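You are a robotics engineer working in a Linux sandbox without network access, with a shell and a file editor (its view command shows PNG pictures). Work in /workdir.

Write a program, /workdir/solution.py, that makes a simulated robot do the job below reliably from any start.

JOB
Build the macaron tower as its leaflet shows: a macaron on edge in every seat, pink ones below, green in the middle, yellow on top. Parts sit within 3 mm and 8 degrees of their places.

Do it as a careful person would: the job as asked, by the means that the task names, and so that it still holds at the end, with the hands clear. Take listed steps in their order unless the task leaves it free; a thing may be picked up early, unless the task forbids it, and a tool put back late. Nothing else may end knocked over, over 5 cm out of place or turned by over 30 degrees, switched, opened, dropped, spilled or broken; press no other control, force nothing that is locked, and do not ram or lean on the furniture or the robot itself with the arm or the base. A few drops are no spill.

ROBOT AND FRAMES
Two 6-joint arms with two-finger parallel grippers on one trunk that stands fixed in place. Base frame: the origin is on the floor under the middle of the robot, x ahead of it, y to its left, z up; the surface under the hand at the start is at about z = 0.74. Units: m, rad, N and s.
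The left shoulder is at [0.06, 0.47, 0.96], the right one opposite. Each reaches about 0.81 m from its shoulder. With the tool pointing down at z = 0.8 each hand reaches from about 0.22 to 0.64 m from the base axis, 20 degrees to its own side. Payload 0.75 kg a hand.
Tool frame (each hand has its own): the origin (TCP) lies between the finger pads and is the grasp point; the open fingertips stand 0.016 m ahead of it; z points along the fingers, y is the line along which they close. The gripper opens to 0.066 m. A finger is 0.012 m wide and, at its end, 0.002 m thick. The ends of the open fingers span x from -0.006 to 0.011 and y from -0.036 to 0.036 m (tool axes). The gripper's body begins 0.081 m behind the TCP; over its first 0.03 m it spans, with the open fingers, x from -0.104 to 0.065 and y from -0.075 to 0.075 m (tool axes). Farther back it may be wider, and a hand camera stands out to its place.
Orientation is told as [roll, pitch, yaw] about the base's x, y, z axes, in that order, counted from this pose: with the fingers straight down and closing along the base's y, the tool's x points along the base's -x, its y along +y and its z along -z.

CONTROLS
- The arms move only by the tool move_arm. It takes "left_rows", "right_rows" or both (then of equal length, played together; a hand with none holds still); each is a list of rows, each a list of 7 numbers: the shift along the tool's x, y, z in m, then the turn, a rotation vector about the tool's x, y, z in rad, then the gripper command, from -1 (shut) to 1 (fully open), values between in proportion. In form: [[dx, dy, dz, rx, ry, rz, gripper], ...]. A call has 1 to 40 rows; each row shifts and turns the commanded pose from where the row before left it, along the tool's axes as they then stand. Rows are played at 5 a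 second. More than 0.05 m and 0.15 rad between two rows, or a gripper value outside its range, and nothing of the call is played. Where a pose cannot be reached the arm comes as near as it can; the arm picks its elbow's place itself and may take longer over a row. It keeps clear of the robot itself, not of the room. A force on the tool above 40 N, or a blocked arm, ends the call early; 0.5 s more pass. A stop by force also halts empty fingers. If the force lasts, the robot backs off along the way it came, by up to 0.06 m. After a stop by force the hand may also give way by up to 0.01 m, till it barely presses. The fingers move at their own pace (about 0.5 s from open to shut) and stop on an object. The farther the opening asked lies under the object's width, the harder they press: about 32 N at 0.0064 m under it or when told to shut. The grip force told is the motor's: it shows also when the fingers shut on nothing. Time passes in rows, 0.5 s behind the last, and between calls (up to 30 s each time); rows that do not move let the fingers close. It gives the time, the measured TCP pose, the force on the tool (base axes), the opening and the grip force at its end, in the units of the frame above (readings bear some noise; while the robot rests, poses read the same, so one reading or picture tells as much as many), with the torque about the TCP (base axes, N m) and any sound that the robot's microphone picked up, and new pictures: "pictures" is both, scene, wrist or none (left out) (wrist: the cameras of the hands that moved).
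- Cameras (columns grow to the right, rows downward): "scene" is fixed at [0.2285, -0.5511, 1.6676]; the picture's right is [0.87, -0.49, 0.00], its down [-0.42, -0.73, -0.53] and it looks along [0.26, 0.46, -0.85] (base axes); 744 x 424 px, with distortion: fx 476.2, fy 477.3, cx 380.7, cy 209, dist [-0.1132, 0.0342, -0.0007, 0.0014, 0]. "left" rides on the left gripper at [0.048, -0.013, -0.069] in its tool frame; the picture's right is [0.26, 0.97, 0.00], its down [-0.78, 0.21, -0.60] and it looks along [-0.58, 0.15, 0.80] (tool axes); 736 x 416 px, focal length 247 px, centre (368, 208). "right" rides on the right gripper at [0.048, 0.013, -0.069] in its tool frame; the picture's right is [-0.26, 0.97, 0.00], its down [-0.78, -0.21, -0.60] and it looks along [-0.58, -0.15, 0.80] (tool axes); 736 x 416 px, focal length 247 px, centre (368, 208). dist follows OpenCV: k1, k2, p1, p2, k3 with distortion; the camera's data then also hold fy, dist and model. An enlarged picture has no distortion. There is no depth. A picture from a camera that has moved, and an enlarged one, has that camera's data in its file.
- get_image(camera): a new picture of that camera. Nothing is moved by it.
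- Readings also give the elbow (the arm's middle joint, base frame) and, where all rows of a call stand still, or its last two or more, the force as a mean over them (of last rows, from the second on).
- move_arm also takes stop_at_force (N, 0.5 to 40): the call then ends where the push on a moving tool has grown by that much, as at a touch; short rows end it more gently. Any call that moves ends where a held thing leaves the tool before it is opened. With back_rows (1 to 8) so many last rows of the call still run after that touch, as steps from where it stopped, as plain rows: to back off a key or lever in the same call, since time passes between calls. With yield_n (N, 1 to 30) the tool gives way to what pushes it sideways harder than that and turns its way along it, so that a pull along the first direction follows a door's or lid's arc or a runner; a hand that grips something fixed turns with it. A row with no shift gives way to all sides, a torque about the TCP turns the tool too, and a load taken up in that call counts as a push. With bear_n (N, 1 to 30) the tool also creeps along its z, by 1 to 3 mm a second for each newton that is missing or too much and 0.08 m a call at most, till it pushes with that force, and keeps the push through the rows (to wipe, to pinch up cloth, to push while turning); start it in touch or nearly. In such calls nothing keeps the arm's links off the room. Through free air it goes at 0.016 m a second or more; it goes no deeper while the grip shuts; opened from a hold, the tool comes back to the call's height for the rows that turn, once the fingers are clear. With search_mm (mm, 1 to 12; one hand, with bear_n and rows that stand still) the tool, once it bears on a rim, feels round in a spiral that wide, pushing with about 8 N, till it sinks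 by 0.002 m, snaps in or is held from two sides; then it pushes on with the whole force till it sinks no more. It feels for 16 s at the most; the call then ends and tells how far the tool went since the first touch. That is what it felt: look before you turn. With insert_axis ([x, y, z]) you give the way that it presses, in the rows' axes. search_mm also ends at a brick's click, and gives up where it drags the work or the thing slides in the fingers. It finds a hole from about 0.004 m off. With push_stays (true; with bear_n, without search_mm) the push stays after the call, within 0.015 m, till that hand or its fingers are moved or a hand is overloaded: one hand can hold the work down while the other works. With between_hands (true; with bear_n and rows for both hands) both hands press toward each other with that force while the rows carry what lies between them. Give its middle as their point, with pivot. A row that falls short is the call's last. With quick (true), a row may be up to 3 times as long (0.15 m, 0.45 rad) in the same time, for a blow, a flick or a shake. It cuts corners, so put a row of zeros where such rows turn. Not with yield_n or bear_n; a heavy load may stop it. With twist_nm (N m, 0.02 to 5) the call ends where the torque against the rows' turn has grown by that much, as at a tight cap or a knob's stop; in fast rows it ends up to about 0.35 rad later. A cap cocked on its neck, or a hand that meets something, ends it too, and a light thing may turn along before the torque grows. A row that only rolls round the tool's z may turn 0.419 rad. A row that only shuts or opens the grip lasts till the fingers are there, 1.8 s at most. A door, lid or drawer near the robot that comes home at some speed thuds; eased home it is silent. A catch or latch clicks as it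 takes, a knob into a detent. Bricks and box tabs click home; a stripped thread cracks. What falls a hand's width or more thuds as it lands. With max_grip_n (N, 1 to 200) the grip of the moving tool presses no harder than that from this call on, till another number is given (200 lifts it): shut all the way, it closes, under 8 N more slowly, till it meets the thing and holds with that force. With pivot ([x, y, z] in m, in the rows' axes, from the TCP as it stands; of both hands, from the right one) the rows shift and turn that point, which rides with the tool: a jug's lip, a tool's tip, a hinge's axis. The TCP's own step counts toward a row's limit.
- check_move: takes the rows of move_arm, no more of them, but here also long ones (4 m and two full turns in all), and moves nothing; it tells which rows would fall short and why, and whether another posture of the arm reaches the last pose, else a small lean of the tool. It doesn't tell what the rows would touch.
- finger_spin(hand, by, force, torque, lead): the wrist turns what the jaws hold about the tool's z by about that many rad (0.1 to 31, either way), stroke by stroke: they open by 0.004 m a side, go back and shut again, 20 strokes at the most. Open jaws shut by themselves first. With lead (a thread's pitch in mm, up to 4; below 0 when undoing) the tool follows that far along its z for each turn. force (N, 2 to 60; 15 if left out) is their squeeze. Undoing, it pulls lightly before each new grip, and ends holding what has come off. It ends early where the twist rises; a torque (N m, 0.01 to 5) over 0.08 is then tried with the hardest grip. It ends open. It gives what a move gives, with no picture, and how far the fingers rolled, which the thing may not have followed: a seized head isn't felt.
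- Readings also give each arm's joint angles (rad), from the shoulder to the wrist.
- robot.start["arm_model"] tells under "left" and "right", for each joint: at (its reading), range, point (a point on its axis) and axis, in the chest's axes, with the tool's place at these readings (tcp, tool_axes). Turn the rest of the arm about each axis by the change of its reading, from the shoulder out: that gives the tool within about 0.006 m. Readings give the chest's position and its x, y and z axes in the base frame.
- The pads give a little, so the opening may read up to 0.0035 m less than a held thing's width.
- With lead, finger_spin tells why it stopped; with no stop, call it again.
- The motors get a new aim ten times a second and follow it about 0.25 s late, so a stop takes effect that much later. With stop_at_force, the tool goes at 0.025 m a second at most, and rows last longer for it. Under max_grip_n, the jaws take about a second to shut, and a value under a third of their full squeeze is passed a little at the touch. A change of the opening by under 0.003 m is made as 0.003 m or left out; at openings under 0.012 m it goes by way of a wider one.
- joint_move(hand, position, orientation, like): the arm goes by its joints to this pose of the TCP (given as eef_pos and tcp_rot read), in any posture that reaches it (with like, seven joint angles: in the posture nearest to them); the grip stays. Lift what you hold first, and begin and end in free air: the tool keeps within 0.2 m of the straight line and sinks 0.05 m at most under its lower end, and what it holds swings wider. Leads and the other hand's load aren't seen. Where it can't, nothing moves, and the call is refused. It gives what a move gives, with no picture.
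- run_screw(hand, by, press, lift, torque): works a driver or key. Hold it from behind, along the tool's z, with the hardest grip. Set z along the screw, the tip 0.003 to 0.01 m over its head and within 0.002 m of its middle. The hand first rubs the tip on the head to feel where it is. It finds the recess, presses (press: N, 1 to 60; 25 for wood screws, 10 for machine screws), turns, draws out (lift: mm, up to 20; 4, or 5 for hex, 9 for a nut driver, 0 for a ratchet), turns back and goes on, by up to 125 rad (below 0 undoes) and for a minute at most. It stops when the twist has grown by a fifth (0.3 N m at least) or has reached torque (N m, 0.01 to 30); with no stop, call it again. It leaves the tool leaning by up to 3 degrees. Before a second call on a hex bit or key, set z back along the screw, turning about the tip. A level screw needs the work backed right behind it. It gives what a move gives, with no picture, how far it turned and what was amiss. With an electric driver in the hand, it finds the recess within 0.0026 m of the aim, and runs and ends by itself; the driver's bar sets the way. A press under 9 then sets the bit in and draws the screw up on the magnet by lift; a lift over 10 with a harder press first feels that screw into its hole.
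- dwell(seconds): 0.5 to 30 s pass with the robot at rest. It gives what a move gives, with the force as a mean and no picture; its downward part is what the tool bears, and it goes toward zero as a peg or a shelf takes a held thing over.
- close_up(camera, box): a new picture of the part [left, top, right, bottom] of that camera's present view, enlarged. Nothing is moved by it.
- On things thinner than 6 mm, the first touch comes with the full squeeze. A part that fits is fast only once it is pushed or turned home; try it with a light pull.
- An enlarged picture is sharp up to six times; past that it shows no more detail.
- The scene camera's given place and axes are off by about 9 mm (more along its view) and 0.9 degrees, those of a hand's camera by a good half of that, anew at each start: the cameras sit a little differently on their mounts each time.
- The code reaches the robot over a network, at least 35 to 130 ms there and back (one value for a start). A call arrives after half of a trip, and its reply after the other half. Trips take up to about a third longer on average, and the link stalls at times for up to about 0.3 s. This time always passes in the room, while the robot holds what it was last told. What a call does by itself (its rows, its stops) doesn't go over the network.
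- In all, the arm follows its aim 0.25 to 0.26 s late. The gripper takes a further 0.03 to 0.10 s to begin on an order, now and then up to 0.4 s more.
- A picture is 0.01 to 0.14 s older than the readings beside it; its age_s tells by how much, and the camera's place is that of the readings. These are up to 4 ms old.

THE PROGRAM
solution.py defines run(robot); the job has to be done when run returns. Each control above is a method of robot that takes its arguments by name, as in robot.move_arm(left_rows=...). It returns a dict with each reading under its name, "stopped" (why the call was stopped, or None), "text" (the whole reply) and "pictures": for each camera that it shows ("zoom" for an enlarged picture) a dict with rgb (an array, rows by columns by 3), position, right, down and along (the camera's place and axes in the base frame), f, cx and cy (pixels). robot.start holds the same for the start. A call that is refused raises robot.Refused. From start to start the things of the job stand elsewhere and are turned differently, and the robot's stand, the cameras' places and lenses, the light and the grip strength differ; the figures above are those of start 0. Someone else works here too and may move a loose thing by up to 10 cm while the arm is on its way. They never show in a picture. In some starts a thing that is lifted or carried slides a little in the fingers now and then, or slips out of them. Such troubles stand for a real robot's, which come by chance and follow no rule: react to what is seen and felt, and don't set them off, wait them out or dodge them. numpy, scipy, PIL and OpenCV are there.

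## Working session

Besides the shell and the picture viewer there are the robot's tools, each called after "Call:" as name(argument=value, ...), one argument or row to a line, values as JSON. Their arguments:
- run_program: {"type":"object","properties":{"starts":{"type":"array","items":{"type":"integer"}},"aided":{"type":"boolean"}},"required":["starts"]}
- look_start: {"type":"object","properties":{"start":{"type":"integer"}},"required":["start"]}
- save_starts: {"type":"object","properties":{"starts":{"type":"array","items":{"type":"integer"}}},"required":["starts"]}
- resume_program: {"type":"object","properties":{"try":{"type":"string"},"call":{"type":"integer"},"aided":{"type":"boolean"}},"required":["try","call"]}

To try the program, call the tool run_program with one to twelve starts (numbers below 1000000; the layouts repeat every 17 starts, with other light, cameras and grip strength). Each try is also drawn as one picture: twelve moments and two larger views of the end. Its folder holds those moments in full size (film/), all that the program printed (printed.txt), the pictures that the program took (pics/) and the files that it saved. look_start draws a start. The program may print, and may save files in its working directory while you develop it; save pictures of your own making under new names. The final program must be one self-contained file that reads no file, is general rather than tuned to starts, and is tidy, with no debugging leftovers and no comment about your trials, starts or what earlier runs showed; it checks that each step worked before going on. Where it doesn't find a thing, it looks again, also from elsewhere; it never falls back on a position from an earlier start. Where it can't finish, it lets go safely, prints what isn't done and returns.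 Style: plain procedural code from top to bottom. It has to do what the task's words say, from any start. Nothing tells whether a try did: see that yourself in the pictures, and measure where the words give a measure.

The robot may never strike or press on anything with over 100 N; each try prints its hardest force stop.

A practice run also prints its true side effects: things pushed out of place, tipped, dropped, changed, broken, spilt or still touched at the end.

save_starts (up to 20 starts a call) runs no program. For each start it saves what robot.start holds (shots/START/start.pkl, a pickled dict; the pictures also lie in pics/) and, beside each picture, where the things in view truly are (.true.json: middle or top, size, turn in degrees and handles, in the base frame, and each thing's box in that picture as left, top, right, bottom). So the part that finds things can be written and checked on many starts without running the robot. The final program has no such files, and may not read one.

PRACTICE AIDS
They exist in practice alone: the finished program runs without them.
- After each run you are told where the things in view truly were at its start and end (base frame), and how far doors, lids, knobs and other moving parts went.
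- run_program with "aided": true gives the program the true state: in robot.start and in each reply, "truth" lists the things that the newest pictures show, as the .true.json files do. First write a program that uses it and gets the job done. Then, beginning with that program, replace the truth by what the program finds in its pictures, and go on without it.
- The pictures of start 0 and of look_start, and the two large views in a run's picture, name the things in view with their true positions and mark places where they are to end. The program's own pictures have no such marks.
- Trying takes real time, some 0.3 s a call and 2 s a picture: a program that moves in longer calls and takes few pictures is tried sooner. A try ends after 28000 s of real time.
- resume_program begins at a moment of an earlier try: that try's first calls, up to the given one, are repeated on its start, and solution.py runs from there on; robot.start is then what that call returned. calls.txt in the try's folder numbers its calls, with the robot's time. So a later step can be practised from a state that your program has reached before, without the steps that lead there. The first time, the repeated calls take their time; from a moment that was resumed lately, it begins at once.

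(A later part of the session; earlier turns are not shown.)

```bash
cd /workdir && cat src/25_search.py src/30_parts.py src/40_arm.py
```

```text
def edge_maps(view, blur):
    """For six directions, how near each pixel is to an edge across that direction."""
    grey = cv2.GaussianBlur(view['rgb'].astype(np.float32), (0, 0), 0.9)
    gx, gy = cv2.Sobel(grey, -1, 1, 0) / 8, cv2.Sobel(grey, -1, 0, 1) / 8
    whole = (gx ** 2 + gy ** 2).sum(2)
    maps = []
    for angle in np.arange(6) * np.pi / 6:
        c, s = np.cos(angle), np.sin(angle)
        part = ((gx * c + gy * s) ** 2).sum(2).astype(np.float32)
        beside = [cv2.warpAffine(part, np.array([[1, 0, k * c], [0, 1, k * s]]), part.shape[::-1]) for k in (-1, 1)]
        edge = ((part >= np.maximum(*beside)) * (part / (whole + 1e-6)) ** 4 * part / (part + 16)).astype(np.float32)
        near = np.minimum(1, cv2.GaussianBlur(edge, (0, 0), blur) * blur * 2.5)
        maps.append(near - 0.7 * cv2.GaussianBlur(near, (0, 0), 3 * blur))
    return np.array(maps)


def edge_scores(view, maps, form, T, shifts, others=()):
    """How well the outline of a shape lies on the picture's edges when it is shifted from the pose T."""
    edges = outline(view, form, T, others, margin=-40)
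    if len(edges) < 10:
        return np.zeros(len(shifts))
    edges = edges[np.searchsorted(np.cumsum(edges[:, 13]), np.linspace(0, edges[:, 13].sum(), 302)[1:-1])]
    points = apply(T, edges[:, :3])
    normals = normals_of(view, points, edges[:, 3:6] @ T[:3, :3].T)[1]
    direction = np.round(np.arctan2(normals[:, 1], normals[:, 0]) / (np.pi / 6)).astype(int) % 6
    into_camera = inv(view['pose']).astype(np.float32)
    p = apply(into_camera, points.astype(np.float32)) + (shifts.astype(np.float32) @ into_camera[:3, :3].T)[:, None]
    scale = view['f'] / np.maximum(p[..., 2], 0.005)
    column, row = ((p[..., k] * scale + (view['centre'][k] + 0.5)).astype(int) for k in (0, 1))
    inside = (column > 1) & (column < maps.shape[2] - 2) & (row > 1) & (row < maps.shape[1] - 2)
    return (maps[direction, row * inside, column * inside] * inside).sum(1) / (0.5 * inside.sum(1) + 150)


def search(view, form, T, reach, yaws, others=(), heights=(0,), step=3 * MM, count=3):
    """The likeliest few poses of a shape that stands within reach of T, turned by one of the yaws."""
    maps = edge_maps(view, np.clip(0.5 * step * view['f'] / norm(T[:3, 3] - view['pose'][:3, 3]), 1, 6))
    tiles = int(np.ceil(reach / 0.07))
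    middles = (2 * np.arange(tiles) + 1 - tiles) * reach / tiles
    line = np.arange(-reach / tiles, reach / tiles + step / 2, step)
    shifts = np.array([(x, y, z) for x in line for y in line for z in heights])
    starts = [pose((x, y, 0)) @ T @ rot_z(yaw) for x in middles for y in middles for yaw in yaws]
    scores = np.array([edge_scores(view, maps, form, start, shifts, others) for start in starts])
    places = np.array([start[:3, 3] + shifts for start in starts])
    poses = []
    for _ in range(count):
        i, k = np.unravel_index(scores.argmax(), scores.shape)
        poses.append(pose(shifts[k]) @ starts[i])
        scores[norm((places - places[i, k])[..., :2]) < max(2.5 * step, reach / 10)] = -1
    return poses

# ---------------------------------------------------------------- the parts (sizes in mm)

TABLE = 0.74
LEAN = 10 * DEG
MACARON_RADIUS = 20.5 * MM


def pocket(back_height):
    """A seat: x runs along it, y through the macaron's faces, z up from its floor."""
    walls = [np.array([(x, side * y, z) for x in (-20.4, 20.4)
                       for y, z in ((12.35, -3), (15.1, -3), (15.1, height), (12.35, height - 2))]) * MM
             for side, height in ((-1, back_height), (1, 10.75))]
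    ends = [np.array([(side * x, y, z) for y in (-12.35, 12.35)
                      for x, z in ((9.7, 0), (9.7, -3), (20.4, -3), (20.4, 10.75))]) * MM for side in (-1, 1)]
    return walls + ends


def peg(height):
    """The three-cornered peg on a column; one of its long faces looks along x."""
    return np.vstack([apply(rot_z(k * 120 * DEG), np.array([(6 - cut, side * (5.77 - 0.577 * cut), height + z)]) * MM)
                      for cut, z in ((0, 0), (0, 9.5), (1.8, 12)) for k in range(3) for side in (-1, 1)])


def tier(name, count, first, ring, floor, radius, column, solids):
    floors = [rot_z((first + 360 * k / count - 90) * DEG) @ pose((0, ring * MM, floor * MM)) @ rot_x(LEAN)
              for k in range(count)]
    solids = solids + [lathe([(16.1, floor - 3.3), (14, column)], 32)]
    solids += [apply(T, solid) for T in floors for solid in pocket(17.75)]
    return {'name': name, 'shape': shape(solids), 'radius': radius * MM, 'column': column * MM,
            'period': 360 / count * DEG, 'height': (column + 12) * MM,
            'seats': [T @ pose((0, 0, MACARON_RADIUS)) for T in floors]}


BASE = tier('base', 9, 30, 82, 18.4, 107, 68,
            [lathe([(107, 0), (107, 7.7), (103, 12)], 72), lathe([(98.3, 12), (98.3, 15)], 72), peg(68)])
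MIDDLE = tier('middle tier', 6, 0, 58, 6.3, 78, 56, [lathe([(78, 0), (78, 3)], 72), peg(56)])
TOP = tier('top tier', 3, 30, 36, 6.3, 57, 56,
           [lathe([(57.1, 0), (57.1, 3)], 72), lathe([(8, 56), (6, 60)], 24),
            lathe([(6, 60), (10.6, 67.7), (5.3, 77.7)], 24)])
TOP['height'] = 78 * MM
PEG = shape([peg(0)], 1 * MM, contrast=3)


MACARON_SOLID = apply(rot_x(90 * DEG), lathe([(r, side * z) for side in (-1, 1) for r, z in (
    (7, 11.5), (13, 11.15), (17.2, 9.9), (20.1, 7.6), (20.7, 5.7))], 32))
MACARON = shape([MACARON_SOLID], crease=90 * DEG, contrast=15)
LONE_MACARON = shape([MACARON_SOLID], 1.5 * MM, 90 * DEG, contrast=6)
SLOTS = [pose((x * 45.8 * MM, y * 51.9 * MM, 27.5 * MM)) for x in (-1, 0, 1) for y in (-1, 0, 1)]
SLOT_WALLS = blank(shape([box((-67.5, 67.5), (y + side * 12.5, y + side * 14.3), (4, 17))
                          for y in (-51.9, 0, 51.9) for side in (-1, 1)]))
RACK = {'name': 'rack', 'radius': 104 * MM, 'period': np.pi, 'height': 48 * MM, 'seats': SLOTS,
        'shape': joined([(shape([box((-69.6, 69.6), (-77.2, 77.2), (0, 4.3))], contrast=10), np.eye(4)),
                         (SLOT_WALLS, np.eye(4))])}
FULL_RACK = joined([(RACK['shape'], np.eye(4))] + [(MACARON, T) for T in SLOTS])


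def finger_solids(opening):
    """Both fingers in the tool frame."""
    def inner(z):
        return 0.111 * (16 - z)

    wedge = [(x, y, z) for x, outer, z in ((9.2, 1.6, 16), (-0.9, 1.6, 16), (19.7, 27.1, -39.2), (-28.8, 24.7, -58))
             for y in (inner(z), outer)]
    knuckle = [(x, y, z) for x, z in ((19.7, -39.2), (26.9, -45.3), (27.9, -49.3), (27.7, -53), (25.7, -55.8),
                                      (21.8, -58.5), (-10, -58.5)) for y in (inner(z), 26.7)]
    root = [(x, y, z) for x in (-30, 19) for y in (8, 27) for z in (-58, -81)]
    return [(np.array(solid) * MM + [0, opening / 2, 0]) * [1, side, 1]
            for side in (1, -1) for solid in (wedge, knuckle, root)]


def finger_shape(opening):
    """The fingers, with those of their edges that the hand's own camera shows well."""
    form = shape(finger_solids(opening), 1.5 * MM)
    x, _, z = form['edges'][:, :3].T
    form['edges'] = form['edges'][(z > -0.036) | ((z > -0.057) & ((x > 0.0205) | (x < -0.021)))]
    return form


def hand_shape(opening):
    """The fingers with the gripper's body and the camera."""
    body = [box((-104, 65), (-40, 40), (-200, -81)), box((-40, 40), (-75, 75), (-111, -81)),
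            box((35, 62), (-28, 28), (-81, -62))]
    return shape(finger_solids(opening) + body, 4 * MM)


# ---------------------------------------------------------------- the arms

FINGERS_DOWN = rot_y(np.pi)
LOWER_LIMITS = np.array([-3.05, -1.81, 0.2, -3.05, -1.83, -3.05])
UPPER_LIMITS = np.array([3.05, 1.22, 3.1, 3.05, 2.19, 3.05])
FULL_OPENING = 0.066


def tool_pose(hand, q):
    """Forward kinematics; both arms are counted with the right arm's signs."""
    return (pose(hand['shoulder']) @ rot_z(q[0]) @ rot_y(q[1]) @ pose((0.06, 0, 0.3)) @ rot_y(q[2])
            @ pose((0, 0, 0.3)) @ rot_z(q[3]) @ rot_y(q[4]) @ rot_z(q[5]) @ pose((0, 0, 0.1997)))


def joints_for(hand, T, like=None):
    """Inverse kinematics with the elbow up and the wrist as near to like as can be.

    Beyond the arm's length the elbow angle comes out under its limit."""
    wrist = T[:3, 3] - 0.1997 * T[:3, 2] - hand['shoulder']
    upper, kink = np.hypot(0.06, 0.3), np.arctan2(0.06, 0.3)
    bend = np.arccos(np.clip((wrist @ wrist - upper ** 2 - 0.09) / (0.6 * upper), -1, 1))
    waist = np.arctan2(wrist[1], wrist[0])
    lift = np.arctan2(norm(wrist[:2]), wrist[2]) - np.arctan2(0.3 * np.sin(bend), upper + 0.3 * np.cos(bend)) - kink
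    M = (rot_z(waist) @ rot_y(lift + bend + kink))[:3, :3].T @ T[:3, :3]
    postures = [np.array([waist, lift, bend + kink, np.arctan2(s * M[1, 2], s * M[0, 2]),
                          s * np.arccos(np.clip(M[2, 2], -1, 1)), np.arctan2(s * M[2, 1], -s * M[2, 0])]) for s in (1, -1)]
    return min(postures, key=lambda q: abs(q[3] - (0 if like is None else like[3])))


def within_limits(q):
    return q.clip(LOWER_LIMITS + 0.02, UPPER_LIMITS - 0.02)


def note_readings(hand, reply):
    side = hand['side']
    T = np.eye(4)
    T[:3, :3] = Rotation.from_euler('xyz', reply[side + '_tcp_rot']).as_matrix()
    T[:3, 3] = reply[side + '_eef_pos']
    like = np.delete(reply[side + '_joint angles'], 2) * np.where([1, 0, 0, 1, 0, 1], -hand['sign'], 1)
    hand.update(read=T @ FINGERS_DOWN, opening=reply[side + '_opening'], reply=reply)
    hand['q'] = joints_for(hand, hand['read'], like)


def new_hand(robot, side):
    start = robot.start
    hand = {'robot': robot, 'side': side, 'sign': 1 if side == 'left' else -1, 'grip': 1.0, 'bias': np.eye(4),
            'shoulder': np.array(start['chest position']) + start['arm_model'][side]['point'][1],
            'lag': np.array([[0, 14, 9, 0, 0, 0], [5, 12, 8, 2, 3, 6]]).T * 0.001,
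            'doubt': np.array([np.diag([0.006, 0.003]) ** 2] * 6), 'anchored': False, 'held': None}
    note_readings(hand, start)
    lens = view_of(start['pictures'][side])
    hand.update(command=hand['read'], lens=lens, given=inv(hand['read']) @ lens['pose'])
    return hand


def play(hand, poses, **options):
    """Plays the commanded poses as rows; tells whether all were played."""
    for first in range(0, len(poses), 40):
        rows = []
        for T in poses[first:first + 40]:
            step = inv(hand['command']) @ T
            rows.append([*step[:3, 3].tolist(), *turn_of(step).tolist(), hand['grip']])
            hand['command'] = T
        reply = hand['robot'].move_arm(**{hand['side'] + '_rows': rows}, **options)
        note_readings(hand, reply)
        if reply['stopped'] or 'out of reach' in reply['text']:
            hand.update(command=hand['read'], anchored=False)
            return False
    return True


def anchor(hand):
    """Gives the arm its present pose outright, so that the rows count from a known command again."""
    robot, side = hand['robot'], hand['side']
    T = tool_pose(hand, within_limits(hand['q'] - hand['lag'][:, 0]))
    angles = Rotation.from_matrix((T @ FINGERS_DOWN)[:3, :3]).as_euler('xyz')
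    try:
        reply = robot.joint_move(hand=side, position=T[:3, 3].tolist(), orientation=angles.tolist(),
                                 like=list(hand['reply'][side + '_joint angles']))
    except robot.Refused:
        trace('anchor refused')
        return
    note_readings(hand, reply)
    hand.update(command=hand['read'] if reply['stopped'] else T, anchored=not reply['stopped'])


def rows_between(hand, q_from, q_to, speed):
    """Commanded poses along a straight line in joint space, at a speed of the TCP in m/s."""
    line = [tool_pose(hand, q_from + (q_to - q_from) * t) for t in np.linspace(0, 1, 9)]
    steps = [inv(a) @ b for a, b in zip(line, line[1:])]
    count = int(8 * max(max(norm(s[:3, 3]) * 5 / speed, norm(turn_of(s)) / min(0.14, 2 * speed)) for s in steps)) + 1
    return [tool_pose(hand, q_from + (q_to - q_from) * k / count) for k in range(1, count + 1)]


def follow(hand, path, speed, learn=True, **options):
    """Takes the joints' readings along a path.

    A joint rests off its command by its sag, and by its friction against the way it came. Both are taken up
    beforehand, and a Kalman filter learns them from where the joint ends (but not from a stretched elbow)."""
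    q, command, poses = hand['q'], joints_for(hand, hand['command'], hand['q']), []
    travelled = norm(path[-1][:3] - q[:3]) + 0.3 * np.abs(path[-1] - q)
    for goal in map(within_limits, path):
        way = np.c_[np.ones(6), -np.clip((goal - q) / 0.002, -1, 1)]
        lag = (hand['lag'] * way).sum(1)
        poses += rows_between(hand, command, q - lag, 0.2) + rows_between(hand, q - lag, goal - lag, speed)
        q, command = goal, goal - lag
    played = play(hand, poses, **options)
    if played and learn:
        hand['doubt'][:, 0, 0] += (0.01 * travelled) ** 2 + 0.0005 ** 2
        hand['doubt'][:, 1, 1] += (0.001 * travelled) ** 2
        spread = np.einsum('jab,jb->ja', hand['doubt'], way)
        gain = spread / ((spread * way).sum(1) + 0.002 ** 2)[:, None]
        surprise, folding = hand['q'] - q, np.array([0, -0.5, 1, 0, -0.5, 0])
        surprise -= folding * surprise[2] * np.exp(-(q[2] / 0.7) ** 4)
        hand['lag'] += gain * surprise[:, None]
        hand['doubt'] -= gain[:, :, None] * spread[:, None, :]
    return played


def tool_now(hand):
    """Where the tool truly is, as far as the last look tells."""
    return hand['read'] @ hand['bias']


def joints_to(hand, T, like=None):
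    return joints_for(hand, T @ inv(hand['bias']), hand['q'] if like is None else like)


def glide(hand, T, speed=0.04, **options):
    """A short move straight to a pose."""
    return follow(hand, [joints_to(hand, T)], speed, **options)


def line_up(hand, T, onward, tolerance=1 * MM):
    """Comes to a pose so that every joint's friction is already set for the move onward from there."""
    goal = joints_to(hand, T)
    before = goal - np.where(joints_to(hand, onward) > goal, 0.005, -0.005)
    for _ in range(4):
        if not follow(hand, [before, goal], 0.05):
            return False
        if norm((tool_now(hand) - T)[:3, 3]) < tolerance:
            break
    return True


def set_grip(hand, opening, force=200):
    hand['grip'] = float(np.clip(2 * opening / FULL_OPENING - 1, -1, 1))
    return play(hand, [hand['command']] * 3, max_grip_n=force)


def strain(hand, T):
    """How near the joints come to their limits at a pose, or the wrist to being straight; over 1 is too near."""
    q = joints_to(hand, T, np.zeros(6))
    room = np.minimum(q - LOWER_LIMITS, UPPER_LIMITS - q) / [0.1, 0.1, 0.22, 1.3, 0.08, 0.2]
    return float(np.exp(1 - room.min()) + 0.7 * np.exp(-(q[4] / 0.3) ** 2))


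def travel(hand, T, height, speed=0.2):
    """Goes up to a height, across, and down to a pose."""
    def high(P):
        return within_limits(joints_to(hand, raised(P, max(0, height - P[2, 3])), np.zeros(6)))

    first, last = high(tool_now(hand)), high(T)
    if not hand['anchored']:
        follow(hand, [first], 0.1, learn=False)
        anchor(hand)
    middle = high(tool_pose(hand, (first + last) / 2) @ hand['bias'])
    if np.abs(middle - (first + last) / 2).max() > 0.5:
        middle = (first + last) / 2
    return follow(hand, [first, middle, last, joints_to(hand, T, np.zeros(6))], speed)


def rest(hand, height, inward=10 * DEG):
    """Folds the arm in front of its shoulder."""
    T = pose((*hand['shoulder'][:2], 1.0)) @ rot_z(-hand['sign'] * inward) @ pose((0.26, 0, 0)) @ FINGERS_DOWN
    return norm((tool_now(hand) - T)[:3, 3]) < 0.02 or travel(hand, T, height, 0.25)
```

```bash
cd /workdir && cat src/50_seeing.py src/60_macarons.py
```

```text
# ---------------------------------------------------------------- finding things

UPRIGHT_SPREAD = [0.01, 0.01, 0.004, 0.01, 0.01, 0.1]
FREE_SPREAD = [0.02] * 3 + [0.1] * 3
SEEN, WELL_SEEN = 0.42, 0.52


def calibrate(hand, picture):
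    """Finds where the hand's camera truly sits, from the fingers in its picture."""
    view, fingers = {**view_of(picture), 'pose': hand['given']}, finger_shape(hand['opening'])
    line = np.arange(-16, 17) * MM
    shifts = np.array([(x, y, z) for x in line for y in line for z in line])
    T = pose(shifts[edge_scores(view, edge_maps(view, 3), fingers, np.eye(4), shifts).argmax()])
    T, score = fit(view, fingers, T, [0.005] * 3 + [0.006] * 3)
    hand['mount'] = inv(T) @ hand['given']
    trace('calibrate', hand['side'], T, score)
    return score > 0.55


def box_around(view, point, radius):
    """The part of a view that shows a ball, in the picture's proportions."""
    size = np.array(view['rgb'].shape[1::-1])
    middle, depth = project(view, point)
    half = size / 2 * np.clip(2 * radius * view['f'] / max(depth, 0.05) / size[1], 1 / 6, 1)
    middle = middle.clip(half, size - half)
    return np.r_[middle - half, middle + half].round().astype(int).tolist()


def snapshot(hand, point=None, radius=None):
    """A view from the hand's camera; with a point and a radius, enlarged to that ball."""
    robot, side = hand['robot'], hand['side']
    if point is None:
        view = view_of(robot.get_image(camera=side)['pictures'][side])
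    else:
        whole = {**hand['lens'], 'pose': tool_now(hand) @ hand['mount']}
        view = view_of(robot.close_up(camera=side, box=box_around(whole, point, radius))['pictures']['zoom'])
    hand['read'] = view['pose'] @ inv(hand['given'])
    hand['q'] = joints_for(hand, hand['read'], hand['q'])
    return {**view, 'pose': tool_now(hand) @ hand['mount']}


def locate(view, form, T, reach, yaws, others=(), heights=(-0.006, 0, 0.006), count=2):
    """The best fit of a shape near the pose T, and its score."""
    starts = search(view, form, T, reach, yaws, others, heights, 3 * MM if reach < 0.05 else 4 * MM, count)
    return max((fit(view, form, start, FREE_SPREAD, others, (6, 4, 2, 0)) for start in starts), key=lambda result: result[1])


def upright(T, height):
    return pose((T[0, 3], T[1, 3], height)) @ rot_z(yaw_of(T))


def all_yaws(kind):
    return np.arange(-kind['period'] / 2, kind['period'] / 2 - DEG, 0.9 * MM / kind['radius'] / 0.06)


def find_in_scene(robot, view, kind, form, middle, reach):
    """Where the scene camera shows a thing on the table, or None."""
    starts = search(view, form, pose((*middle, TABLE)), reach, all_yaws(kind), step=5 * MM, count=6)
    fits = [fit(view, form, T, UPRIGHT_SPREAD, scatters=(2, 0)) for T in starts]
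    for T, rough in sorted(fits, key=lambda result: -result[1])[:3]:
        part = box_around(view, raised(T, 0.02)[:3, 3], 1.3 * kind['radius'])
        zoom = view_of(robot.close_up(camera='scene', box=part)['pictures']['zoom'])
        T, score = locate(zoom, form, T, 0.012, np.array([-6, 0, 6]) * DEG, heights=(0,))
        trace('scene', kind['name'], T, rough, score, view=zoom, form=form)
        if score > 0.45:
            return upright(T, TABLE)
    return None


def new_thing(kind, T):
    thing = {**kind, 'pose': T, 'filled': [None] * len(kind['seats']), 'keyed': False}
    thing['group'] = [thing]
    return thing


def pieces_of(things, skip=None):
    """The (shape, pose) pairs of things and their macarons; those in a tier lie too loosely to be measured by."""
    pieces = []
    for thing in things:
        form = MACARON if thing['name'] == 'rack' else blank(MACARON)
        pieces += [(thing['shape'], thing['pose'])]
        pieces += [(form, thing['pose'] @ seat) for seat, colour in zip(thing['seats'], thing['filled'])
                   if colour and seat is not skip]
    return pieces


def move_group(thing, T):
    change = T @ inv(thing['pose'])
    for member in thing['group']:
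        member['pose'] = change @ member['pose']


def look(hand, thing, others=(), far=False, radius=None):
    """Measures a thing against the hand, and gives the view, or None where it isn't seen.

    Things stand upright at a known height, so the rest of the difference is the error of the hand's readings."""
    view = snapshot(hand, *([raised(thing['pose'], 0.03)[:3, 3], radius] if radius else []))
    tool, known = tool_now(hand), thing['pose']
    form = joined([(piece, inv(known) @ T) for piece, T in pieces_of(thing['group'])])
    others = [(finger_shape(hand['opening']), tool), *others]
    if hand['held'] is not None:
        others.append((MACARON, tool @ hand['held']))
    T, score = locate(view, form, known, 0.018, np.array([-4, 0, 4]) * DEG, others)
    if far or score < WELL_SEEN:
        wide = locate(view, form, known, 0.13, all_yaws(thing), others, (-0.008, 0.008), 4)
        T, score = max((T, score), wide, key=lambda result: result[1])
    trace('look', thing['name'], inv(known) @ T, score, view=view, form=form, at=T, others=others)
    if score < SEEN or T[2, 2] < np.cos(12 * DEG):
        return None
    turned = abs(wrap(yaw_of(T) - yaw_of(known))) > 9 * DEG
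    change = upright(T if turned else known, 0) @ inv(T)
    change[:3, 3] = tool[:3, 3] - change[:3, :3] @ tool[:3, 3]
    change = raised(change, known[2, 3] - (change @ T)[2, 3])
    thing['keyed'] &= not turned
    move_group(thing, change @ T)
    hand['bias'] = hand['bias'] @ inv(tool) @ change @ tool
    return {**view, 'pose': change @ view['pose']}


def viewpoint(hand, point, height, swing, back):
    """A pose from which the hand's camera shows a point between the open fingers."""
    away = point - hand['shoulder']
    back = max(back, norm(away[:2]) - 0.53)
    return pose((*point[:2], height)) @ rot_z(azimuth_of(away) + swing) @ pose((-back, 0, 0)) @ FINGERS_DOWN


def safe_height(world):
    """A height at which the TCP takes a macaron over everything."""
    return max(thing['pose'][2, 3] + thing['height'] for thing in world['things']) + 0.07


def aloft(world, T):
    return raised(T, max(0, safe_height(world) - T[2, 3]))


def make_room(world, hand):
    """Takes the other arm out of a hand's way."""
    for other in world['hands']:
        if other is not hand:
            rest(other, safe_height(world))


def inspect(hand, world, thing, enough=lambda view: True):
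    """Looks at a thing from some way off, and again from elsewhere till it is seen well enough."""
    if hand['held'] is None:
        set_grip(hand, FULL_OPENING)
    for rise, swing, back in ((0.03, 0, 0), (0, 0.3, 0.17), (0.04, -0.4, 0.15), (0.06, 0, 0.22)):
        height = max(safe_height(world), 0.92) + rise
        travel(hand, viewpoint(hand, thing['pose'][:3, 3], height, swing, back), height)
        view = look(hand, thing, far=True)
        if view and enough(view):
            return True
    return False


def read_key(hand, thing):
    """Turns a tier's pose by whole seats till the model's peg lies on the true one."""
    top = pose((0, 0, thing['column']))
    view = snapshot(hand, (thing['pose'] @ top)[:3, 3], 0.03)
    turns = [rot_z(angle) for angle in np.arange(0, 119 * DEG, thing['period'])]
    scores = [fit(view, PEG, thing['pose'] @ top @ turn, [0.001] * 3 + [0.005] * 3, blur=1.5)[1]
              for turn in turns]
    thing['pose'] = thing['pose'] @ turns[np.argmax(scores)]
    thing['keyed'] = max(scores) > 1.2 * sorted(scores)[-2]
    trace('key', thing['name'], np.array(scores), view=view, form=PEG, at=thing['pose'] @ top)
    return thing['keyed']


def tint(view, T, others):
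    """The colour of the shells of a macaron at the pose T, as logarithms of red, green and blue, or None."""
    points = apply(T, MACARON_SOLID[(MACARON_SOLID[:, 2] > 0) & (abs(MACARON_SOLID[:, 1]) > 7 * MM)] * 0.95)
    pixels = project(view, points)[0]
    pixels = pixels[in_picture(view, pixels) & ~hidden(points, view['pose'][:3, 3], others)].round().astype(int)
    if len(pixels) < 30:
        return None
    colours = view['rgb'][pixels[:, 1], pixels[:, 0]].astype(float)
    return np.log(np.median(colours[colours.sum(1) >= np.median(colours.sum(1))], axis=0) + 1)


def read_tints(hand, view, rack, tints):
    """Notes the colours of those macarons of a full rack that the view shows; tells whether all are known."""
    poses = [rack['pose'] @ seat for seat in rack['seats']]
    fingers = (finger_shape(hand['opening']), tool_now(hand))
    for k, T in enumerate(poses):
        if tints[k] is None:
            tints[k] = tint(view, T, [fingers] + [(MACARON, P) for P in poses if P is not T])
    return all(value is not None for value in tints)


def see_held(hand, view):
    """Measures the macaron between the fingers; tells whether it is there."""
    view, fingers = {**view, 'pose': hand['mount']}, [(finger_shape(hand['opening']), np.eye(4))]
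    line = np.arange(-12, 13, 1.5) * MM
    shifts = np.array([(x, 0, z) for x in line for z in line])
    start = hand['held']
    moved = pose(shifts[edge_scores(view, edge_maps(view, 2), LONE_MACARON, start, shifts, fingers).argmax()]) @ start
    T, score = max((fit(view, LONE_MACARON, P, [0.003] * 3 + [0.03, 1e-4, 0.03], fingers) for P in (start, moved)),
                      key=lambda result: result[1])
    trace('held', inv(start) @ T, T[:3, 3], score, view=view, form=LONE_MACARON, at=T, others=fingers)
    if score > 0.4:
        hand['held'] = T
    return score > 0.4


def seat_error(hand, view, thing, index):
    """How far the macaron in a seat is from where it should be, as a share of what is allowed.

    The distance from the camera is measured less well, and counts for less."""
    seat = thing['seats'][index]
    others = [(finger_shape(hand['opening']), tool_now(hand)), *pieces_of(thing['group'], seat)]
    T, score = fit(view, LONE_MACARON, thing['pose'] @ seat, [0.003] * 3 + [0.08, 1e-4, 0.08], others)
    off = inv(thing['pose'] @ seat) @ T
    trace('seated', thing['name'], index, off, score, view=view, form=LONE_MACARON, at=T, others=others)
    shift, ray = (T - thing['pose'] @ seat)[:3, 3], (T - view['pose'])[:3, 3]
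    shift -= 0.55 * ray * (shift @ ray) / (ray @ ray)
    return max(norm(shift) / (3 * MM), norm(turn_of(off)) / (8 * DEG)) if score > 0.5 else np.inf


# ---------------------------------------------------------------- moving macarons

SOFT_GRIP = 3.5
# The tool's pose in the macaron's frame, its width, and the openings on the way to it and on letting it go.
BY_FACES = {'tool': FINGERS_DOWN @ pose((-4 * MM, 0, -17.5 * MM)), 'width': 23 * MM, 'before': 37 * MM, 'after': 29 * MM}
BY_RIM = {'tool': rot_z(90 * DEG) @ FINGERS_DOWN @ pose((-4 * MM, 0, -14 * MM)), 'width': 41 * MM,
          'before': 51 * MM, 'after': 47 * MM}


def best_way(hand, ways, opening, obstacles):
    """Of the ways (tool poses, penalty), the number of the one that suits the arm and leaves the hand most room."""
    points = hand_shape(opening)['edges'][:, :3]
    costs = np.array([max(strain(hand, T) for T in poses) + penalty for poses, penalty in ways])
    for k in np.argsort(costs)[:12]:
        at = np.vstack([apply(T, points) for T in ways[k][0]])
        gap = min(gap_to(at, obstacles), at[:, 2].min() - TABLE)
        costs[k] += 0.5 * np.exp(-gap / (2.5 * MM)) - 100
    trace('way', costs.min() + 100)
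    return costs.argmin()


def spins():
    """The turns that leave a macaron as it is."""
    return [(rot_z(flip) @ rot_y(spin), spin ** 2) for flip in (0, np.pi) for spin in np.arange(-50, 51, 10) * DEG]


def home_in(hand, world, thing, goal, back):
    """Brings the tool to the pose that goal(view) gives, from the side back of it; tells whether it got there."""
    end = goal(None)
    if not travel(hand, aloft(world, pose(2 * back) @ end), safe_height(world)):
        return False
    for attempt in range(6):
        view = look(hand, thing)
        seen = goal(view) if view else None
        if seen is None or norm((seen - end)[:3, 3]) > 0.03:
            return False
        end, start = seen, pose(back) @ seen
        miss = inv(start) @ tool_now(hand)
        trace('miss', miss)
        if attempt == 0:
            arrived = follow(hand, [joints_to(hand, pose(share * back) @ end) for share in (2, 1.3)], 0.12)
        else:
            arrived = line_up(hand, start, end)
        if not arrived:
            return False
        if attempt and norm(miss[:3, 3]) < 15 * MM and norm(turn_of(miss)) < 3 * DEG:
            done = all(glide(hand, pose(share * back) @ end) for share in (0.45, 0))
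            trace('end', inv(end) @ tool_now(hand))
            return done
    return False


def back_off(hand, way, distances):
    start = tool_now(hand)
    return all(glide(hand, pose(way * distance) @ start, max(0.04, 2 * distance)) for distance in distances)


def holds(hand, width):
    return abs(hand['opening'] - width) < 3.5 * MM


def take(hand, world, thing, index, hold):
    """Lifts a macaron out of its seat."""
    seat = thing['seats'][index]
    place, up = thing['pose'] @ seat, (thing['pose'] @ seat)[:3, 2]
    ways = [([place @ spin @ hold['tool'], raised(place @ spin @ hold['tool'], 0.045)], penalty) for spin, penalty in spins()]
    grasp = spins()[best_way(hand, ways, hold['before'], pieces_of(world['things'], seat))][0] @ hold['tool']
    set_grip(hand, hold['before'])
    if not home_in(hand, world, thing, lambda view: thing['pose'] @ seat @ grasp, 0.022 * up):
        return False
    set_grip(hand, 0, SOFT_GRIP)
    trace('grip', hand['opening'])
    if not holds(hand, hold['width']):
        set_grip(hand, hold['before'])
        back_off(hand, up, (0.025,))
        return False
    hand.update(held=inv(hold['tool']), colour=thing['filled'][index])
    thing['filled'][index] = None
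    return back_off(hand, up, (0.012, 0.03))


def put(hand, world, thing, index, hold):
    """Sets the held macaron into a seat, and tells whether it sits well."""
    seat = thing['seats'][index] @ pose((0, 0, 1.5 * MM))
    place, up = thing['pose'] @ seat, (thing['pose'] @ seat)[:3, 2]
    ends = [(place @ spin @ inv(hand['held']), penalty) for spin, penalty in spins()]
    ways = [([end, aloft(world, pose(0.042 * up) @ end)], penalty) for end, penalty in ends]
    spin = spins()[best_way(hand, ways, hold['after'], pieces_of(world['things']))][0]

    def goal(view):
        return thing['pose'] @ seat @ spin @ inv(hand['held']) if not view or see_held(hand, view) else None

    if not home_in(hand, world, thing, goal, 0.021 * up):
        return False
    set_grip(hand, hold['after'])
    thing['filled'][index], hand['held'] = hand['colour'], None
    back_off(hand, up, (0.012, 0.035))
    view = look(hand, thing)
    return bool(view) and seat_error(hand, view, thing, index) < 0.9


def fill(world, tier, colour, hold):
    """Fills the seats of a tier; each hand brings the macarons of its rack to the seats on its side."""
    for attempt in range(len(tier['seats']) + 8):
        empty = [k for k, held in enumerate(tier['filled']) if not held]
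        sources = [(hand, rack) for hand, rack in zip(world['hands'], world['racks']) if colour in rack['filled']]
        if not empty or not sources:
            return not empty
        hand, rack = sources[0]
        slot = rack['filled'].index(colour)
        seat = max(empty, key=lambda k: (tier['pose'] @ tier['seats'][k])[1, 3])
        trace('=====', colour, hand['side'], slot, seat, world=world)
        make_room(world, hand)
        if not take(hand, world, rack, slot, hold) and hand['held'] is None:
            inspect(hand, world, rack)
            continue
        for _ in range(4):
            if not holds(hand, hold['width']):
                trace('LOST', hand['opening'], tool_now(hand), post=world)
                return False
            if put(hand, world, tier, seat, hold):
                break
            if hand['held'] is None:
                trace('BADLY SEATED', post=world)
                return False
            if holds(hand, hold['width']):
                inspect(hand, world, tier)
    return False
```

```bash
cd /workdir && cat src/70_tiers.py src/90_run.py dev/trace.py dev/build.sh dev/resume.sh
```

```text
# ---------------------------------------------------------------- moving the base and the tiers

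COLUMN_WIDTH = 28 * MM


def nearer_first(world, thing):
    return sorted(world['hands'], key=lambda hand: norm(thing['pose'][:3, 3] - hand['shoulder']))


def column_grasps(hand, thing):
    """Tool poses on a tier's column in its own frame, each with a penalty."""
    facing = azimuth_of(thing['pose'][:3, 3] - hand['shoulder']) - yaw_of(thing['pose'])
    return [(pose((0, 0, thing['column'] - 10 * MM)) @ rot_z(facing + swing) @ rot_y(-tilt) @ FINGERS_DOWN
             @ pose((-4 * MM, 0, -2 * MM)), 0.3 * tilt ** 2 + 0.1 * swing ** 2)
            for tilt in np.arange(0, 66, 5) * DEG for swing in np.arange(-60, 61, 15) * DEG]


def grip_column(hand, world, thing, grasp):
    set_grip(hand, 54 * MM)
    way = -(thing['pose'] @ grasp)[:3, 2]
    if not home_in(hand, world, thing, lambda view: thing['pose'] @ grasp, 0.028 * way):
        return False
    set_grip(hand, 0, 25)
    trace('grip', hand['opening'])
    return holds(hand, COLUMN_WIDTH)


def leave_column(hand):
    glide(hand, tool_now(hand), learn=False)
    set_grip(hand, 54 * MM)
    return back_off(hand, -tool_now(hand)[:3, 2], (0.02, 0.06))


def building_place(world):
    """The place nearest to both shoulders to which the base can slide without touching anything."""
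    base = world['base']
    start = base['pose'][:3, 3]
    around = np.vstack([apply(thing['pose'], thing['shape']['edges'][:, :3])[:, :2]
                        for thing in world['things'] if thing is not base])
    least = min(base['radius'] + 0.02, norm(around - start[:2]).min() - 2 * MM)

    def free(place):
        return all(norm(around - (start + t * (place - start))[:2]).min() > least for t in np.linspace(0, 1, 20))

    places = [start] + [np.array([x, y, TABLE]) for x in np.arange(0.33, 0.7, 0.01) for y in np.arange(-0.2, 0.2, 0.01)]
    places.sort(key=lambda place: max(norm(place - hand['shoulder']) for hand in world['hands']))
    return next(place for place in places if free(place))


def slide_base(hand, world):
    """Slides the base, which is too heavy to lift, to where both hands reach all its seats."""
    base = world['base']
    place = building_place(world)
    if norm(place - base['pose'][:3, 3]) < 0.02:
        return True
    grasps = column_grasps(hand, base)
    ways = [([base['pose'] @ grasp, pose(place - base['pose'][:3, 3]) @ base['pose'] @ grasp], penalty)
            for grasp, penalty in grasps]
    if grip_column(hand, world, base, grasps[best_way(hand, ways, 54 * MM, [])][0]):
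        start, shift = tool_now(hand), building_place(world) - base['pose'][:3, 3]
        path = [joints_to(hand, pose(t * shift) @ start) for t in np.linspace(0, 1, int(norm(shift) / 0.04) + 2)[1:]]
        follow(hand, path, 0.03, learn=False)
        trace('slid', shift, (tool_now(hand) - start)[:3, 3], hand['reply']['stopped'], hand['reply'][hand['side'] + '_force'])
        move_group(base, pose((tool_now(hand) - start)[:3, 3] * [1, 1, 0]) @ base['pose'])
    leave_column(hand)
    return False


def watch(eye, hand, below, tier):
    """Measures from the other hand how the carried tier stands over the one below."""
    carrier = (hand_shape(hand['opening']), tool_now(hand))
    expected = tool_now(hand) @ hand['carries']
    view = look(eye, below, [carrier, (tier['shape'], expected)], radius=0.11)
    if not view:
        return False
    others = [carrier, (finger_shape(eye['opening']), tool_now(eye))]
    T, score = locate(view, tier['shape'], expected, 0.021, np.array([-6, 0, 6]) * DEG, others, (-0.009, -0.003, 0.003, 0.009))
    trace('watch', inv(expected) @ T, score, view=view, form=tier['shape'], at=T, others=others)
    if score > SEEN:
        hand['carries'] = inv(tool_now(hand)) @ T
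    return score > SEEN


def lower_onto_peg(hand, eye, tier, below, key):
    """Lines the carried tier up over the peg and lowers it; tells whether it is home."""
    for attempt in range(8):
        if not watch(eye, hand, below, tier):
            return False
        end = below['pose'] @ key @ inv(hand['carries'])
        miss = inv(raised(below['pose'] @ key, 0.016)) @ tool_now(hand) @ hand['carries']
        trace('miss', miss)
        if not line_up(hand, raised(end, 0.016), end, 0.7 * MM):
            return False
        if norm(miss[:3, 3]) > 4 * MM or norm(turn_of(miss)) > 2 * DEG:
            continue
        if not (all(glide(hand, raised(end, height), learn=height > 0.01) for height in (0.012, 0.006, -0.002))
                and watch(eye, hand, below, tier)):
            return False
        off = inv(below['pose'] @ key) @ tool_now(hand) @ hand['carries']
        trace('off', off)
        if off[2, 3] < 5 * MM and norm(off[:2, 3]) < 3 * MM:
            return True
        glide(hand, raised(end, 0.02))
    return False


def stack(world, tier, below):
    """Carries a tier onto the peg of the one below, while the other hand's camera watches."""
    hand, eye = nearer_first(world, tier)
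    make_room(world, hand)
    keys = [pose((0, 0, below['column'])) @ rot_z(k * 120 * DEG) for k in range(3)]
    for attempt in range(4):
        if not inspect(hand, world, tier, lambda view: tier['name'] == TOP['name'] or read_key(hand, tier)):
            return False
        choices = [(grasp, key, penalty) for grasp, penalty in column_grasps(hand, tier) for key in keys]
        ways = [([raised(T @ grasp, height) for T in (tier['pose'], below['pose'] @ key) for height in (0, 0.04)], penalty)
                for grasp, key, penalty in choices]
        grasp, key, _ = choices[best_way(hand, ways, 54 * MM, pieces_of([t for t in world['things'] if t is not tier]))]
        if grip_column(hand, world, tier, grasp):
            break
        leave_column(hand)
    else:
        return False
    hand['carries'] = inv(tool_now(hand)) @ tier['pose']
    back_off(hand, np.array([0, 0, 1]), (0.015, 0.04))
    set_grip(eye, FULL_OPENING)
    travel(eye, viewpoint(eye, below['pose'][:3, 3], below['pose'][2, 3] + 0.17, 0, 0.25), safe_height(world))
    look(eye, below, far=True, radius=0.13)
    if not (holds(hand, COLUMN_WIDTH)
            and travel(hand, raised(below['pose'] @ key, 0.035) @ inv(hand['carries']), safe_height(world) + 0.02, 0.15)
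            and lower_onto_peg(hand, eye, tier, below, key)):
        trace('TIER FAILED', hand['opening'], tool_now(hand), post=world)
        return False
    leave_column(hand)
    rest(hand, safe_height(world) + 0.07)
    hand['carries'] = inv(tool_now(hand)) @ below['pose'] @ key
    watch(eye, hand, below, tier)
    off = inv(below['pose'] @ key) @ tool_now(hand) @ hand['carries']
    trace('off', off)
    tier.update(pose=below['pose'] @ key, group=below['group'])
    below['group'].append(tier)
    return norm(off[:3, 3]) < 2.5 * MM and norm(turn_of(off)) < 4 * DEG


# ---------------------------------------------------------------- the job

def survey(world):
    """Finds the parts with the scene camera."""
    robot = world['robot']
    for hand in world['hands']:
        rest(hand, 1.0, 65 * DEG)
    view = view_of(robot.get_image(camera='scene')['pictures']['scene'])
    things = []
    for kind, form, middle, reach in ((RACK, FULL_RACK, (0.5, 0.28), 0.28), (RACK, FULL_RACK, (0.5, -0.28), 0.28),
                                      (BASE, BASE['shape'], (0.55, 0), 0.28), (MIDDLE, MIDDLE['shape'], (0.6, 0), 0.49),
                                      (TOP, TOP['shape'], (0.6, 0), 0.49)):
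        T = find_in_scene(robot, view, kind, form, middle, reach)
        if T is None:
            return False
        things.append(new_thing(kind, T))
    world.update(things=things, racks=things[:2], base=things[2], middle=things[3], top=things[4])
    for hand in world['hands']:
        rest(hand, 1.0)
    return True


def sort_colours(world):
    """Tells the macarons' colours apart; the pink ones of each rack set the balance of its camera."""
    shades = []
    for hand, rack in zip(world['hands'], world['racks']):
        rack['filled'], tints = ['unknown'] * 9, [None] * 9
        make_room(world, hand)
        if not inspect(hand, world, rack, lambda view: read_tints(hand, view, rack, tints)):
            return False
        shade = np.array(tints) @ [[-1, 1.5], [1, -0.5], [0, -1]]
        shades += list(shade - shade[shade[:, 0] < shade[:, 0].min() + 0.2].mean(0))
    greenness, yellowness = np.array(shades).T
    trace('shades', greenness, yellowness)
    colours = np.full(18, 'green', object)
    colours[np.argsort(greenness)[:9]] = 'pink'
    colours[np.argsort(-yellowness + 9 * (colours == 'pink'))[:3]] = 'yellow'
    world['racks'][0]['filled'], world['racks'][1]['filled'] = list(colours[:9]), list(colours[9:])
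    return True


def prepare_base(world):
    base = world['base']
    hand = nearer_first(world, base)[0]
    make_room(world, hand)
    for _ in range(3):
        if inspect(hand, world, base) and slide_base(hand, world):
            break
    return inspect(hand, world, base, lambda view: read_key(hand, base))


def build(world):
    steps = [('finding the parts', lambda: survey(world)),
             ('sorting the macarons', lambda: sort_colours(world)),
             ('the base', lambda: prepare_base(world)),
             ('the pink macarons', lambda: fill(world, world['base'], 'pink', BY_FACES)),
             ('the middle tier', lambda: stack(world, world['middle'], world['base'])),
             ('the green macarons', lambda: fill(world, world['middle'], 'green', BY_FACES)),
             ('the top tier', lambda: stack(world, world['top'], world['middle'])),
             ('the yellow macarons', lambda: fill(world, world['top'], 'yellow', BY_RIM))]
    for number, (name, step) in enumerate(steps):
        if number < world.get('step', 0): continue  # trace
        world['step'] = number  # trace
        trace('#####', name, world=world)
        if not step():
            print('Not done:', ', '.join(name for name, _ in steps[number:]))
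            return
    for hand in world['hands']:
        rest(hand, safe_height(world))
    trace('END', post=world)
    print('The tower is built.')


def run(robot):
    world = {'robot': robot, 'hands': [new_hand(robot, side) for side in ('left', 'right')]}
    for hand in world['hands']:
        calibrate(hand, robot.start['pictures'][hand['side']])
    build(world)


# ---- development only
import pickle, time, os, zlib, base64
np.set_printoptions(precision=3, suppress=True, linewidth=200)
_T = {'n': 0, 'calls': 0, 'clock': 0, 'truth': None, 't0': time.time()}
_RESUME = None
import builtins
def print(*a, flush=False):
    line = ' '.join(map(str, a))
    with open('log.txt', 'a') as f: f.write(line + '\n')
    if any(k in line for k in ('!!!', 'LOST', 'BADLY', 'FAILED', 'TRUE', 'MOVED', 'Not done', 'built', 'real ', 'STRAY', 'END')): builtins.print(line[:330], flush=True)
def _fmt(x):
    if isinstance(x, np.ndarray) and x.shape == (4, 4):
        return '[%s | %s]' % (' '.join('%.1f' % v for v in x[:3, 3] * 1e3), ' '.join('%.1f' % v for v in turn_of(x) / DEG))
    if isinstance(x, (float, np.floating)): return '%.4g' % x
    return str(x).replace('\n', '')
class _Pk(pickle.Pickler):
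    def persistent_id(s, o):
        if isinstance(o, _Spy): return 'robot'
        for k in ('BASE', 'MIDDLE', 'TOP', 'RACK'):
            for f in ('shape', 'seats'):
                if o is globals()[k][f]: return k + ' ' + f
        if isinstance(o, np.ndarray) and o.ndim == 3 and o.dtype == np.uint8: return 'img %d %d' % o.shape[:2]
def trace(*a, view=None, form=None, at=None, others=(), world=None, post=None):
    tag = ''
    if post is not None: world = post
    if world is not None:
        with open('ck%04d.pkl' % _T['calls'], 'wb') as f: _Pk(f).dump(world)
    if view is not None:
        _T['n'] += 1; tag = 'v%03d' % _T['n']
        at = a[2] if at is None else at
        with open(tag + '.pkl', 'wb') as f:
            small = lambda F: {'hulls': [(p.astype(np.float32), m, r) for p, m, r in F['hulls']], 'edges': F['edges'].astype(np.float32)}
            f.write(zlib.compress(pickle.dumps(dict(jpg=cv2.imencode('.png', view['rgb'])[1], view={k: view[k] for k in ('pose', 'f', 'centre')}, form=small(form), at=at, others=[(small(blank(F)), T) for F, T in others], what=str(a[:2]), truth=_T['truth'])), 1))
    print('%4d %4.0fs' % (_T['calls'], _T['clock']), *map(_fmt, a), tag, flush=True)
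    if post is not None and _T['truth'] and _POST: _post(post)
_POST = True
def _post(world):
    """True state: every macaron against the nearest true seat."""
    seen = {}; robot = world['robot'].r
    for cam in ('scene', 'left', 'right'):
        _T['calls'] += 1
        for t in robot.get_image(camera=cam).get('truth') or []: seen[(t['name'], tuple(t['centre']))] = t
    seats = []
    for t in seen.values():
        K = {'tower base': BASE, 'middle tier': MIDDLE, 'top tier': TOP}.get(t['name'])
        if K:
            print('   TRUE', t['name'], t['centre'], t['yaw'], t['tilt'])
            seats += [(K['name'], pose((*t['centre'][:2], t['foot_top_z'][0])) @ rot_z(t['yaw'] * DEG) @ S) for S in K['seats']]
        if t['name'] == 'macaron rack': seats += [('rack', pose((*t['centre'][:2], TABLE)) @ rot_z((t['yaw'] + 90) * DEG) @ S) for S in SLOTS]
    out = []
    for t in seen.values():
        if t['name'] == 'macaron' and seats:
            d, n = min((norm(S[:3, 3] - t['centre']) * 1e3, n) for n, S in seats)
            out.append('%s %.1f/%d' % (n[0], d, min(t['tilt'], 180 - t['tilt'])) if d < 3 else '?? %s %s tilt %s' % (t['centre'], t['yaw'], t['tilt']))
    print('   TRUE macarons', len(out), sorted(out), flush=True)
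def _moved(truth):
    for t in truth:
        if t['name'] == 'macaron': continue
        key = t['name'] + (' L' if t['name'] == 'macaron rack' and t['centre'][1] > 0 else '')
        old = _T.setdefault('things', {}).get(key); _T['things'][key] = t
        if old and 'centre' in t and (norm(np.subtract(old['centre'][:2], t['centre'][:2])) > 0.004 or t.get('tilt') != old.get('tilt') and abs(t.get('tilt', 0) - old.get('tilt', 0)) > 5):
            print('%4d      MOVED' % _T['calls'], key, old['centre'], old.get('yaw'), '->', t['centre'], t.get('yaw'), t.get('tilt'), flush=True)
class _Spy:
    def __init__(s, r): s.r = r; s.start = r.start; s.Refused = r.Refused
    def __getattr__(s, n):
        def f(**k):
            _T['calls'] += 1
            r = getattr(s.r, n)(**k); _T['clock'] = r.get('clock', _T['clock'])
            if r.get('truth'): _T['truth'] = r['truth']; _moved(r['truth'])
            extra = [l for l in r['text'].split('\n') if l and not l.startswith(('clock', 'left_', 'right_', 'chest', 'left joints', 'right joints'))]
            if n in ('move_arm', 'joint_move') and (extra or r['stopped']): trace('!!!', r['stopped'], extra)
            return r
        return f
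_run = run
def run(robot):
    spy = _Spy(robot)
    if _RESUME:
        import io
        class U(pickle.Unpickler):
            def persistent_load(s, p):
                p = p.split()
                return spy if p[0] == 'robot' else np.zeros((int(p[1]), int(p[2]), 3), np.uint8) if p[0] == 'img' else globals()[p[0]][p[1]]
        _T['calls'] = _RESUME[0]
        globals().get('_experiment', build)(U(io.BytesIO(zlib.decompress(base64.b64decode(_RESUME[1])))).load())
    else: _run(spy)
    print('real %.0f s, cpu %.0f s' % (time.time() - _T['t0'], time.process_time()))
#!/bin/bash
cd /workdir; cat src/*.py dev/trace.py "$@" > solution.py; python3 -m py_compile solution.py
#!/bin/bash
# resume.sh RUN CALL [extra files]
cd /workdir; R=$1; C=$2; shift 2
python3 -c "
import zlib,base64
print('_RESUME = (%d, %r)'%($C, base64.b64encode(zlib.compress(open('runs/$R/ck%04d.pkl'%$C,'rb').read()))))" > /tmp/resume_blob.py
dev/build.sh /tmp/resume_blob.py "$@"
```

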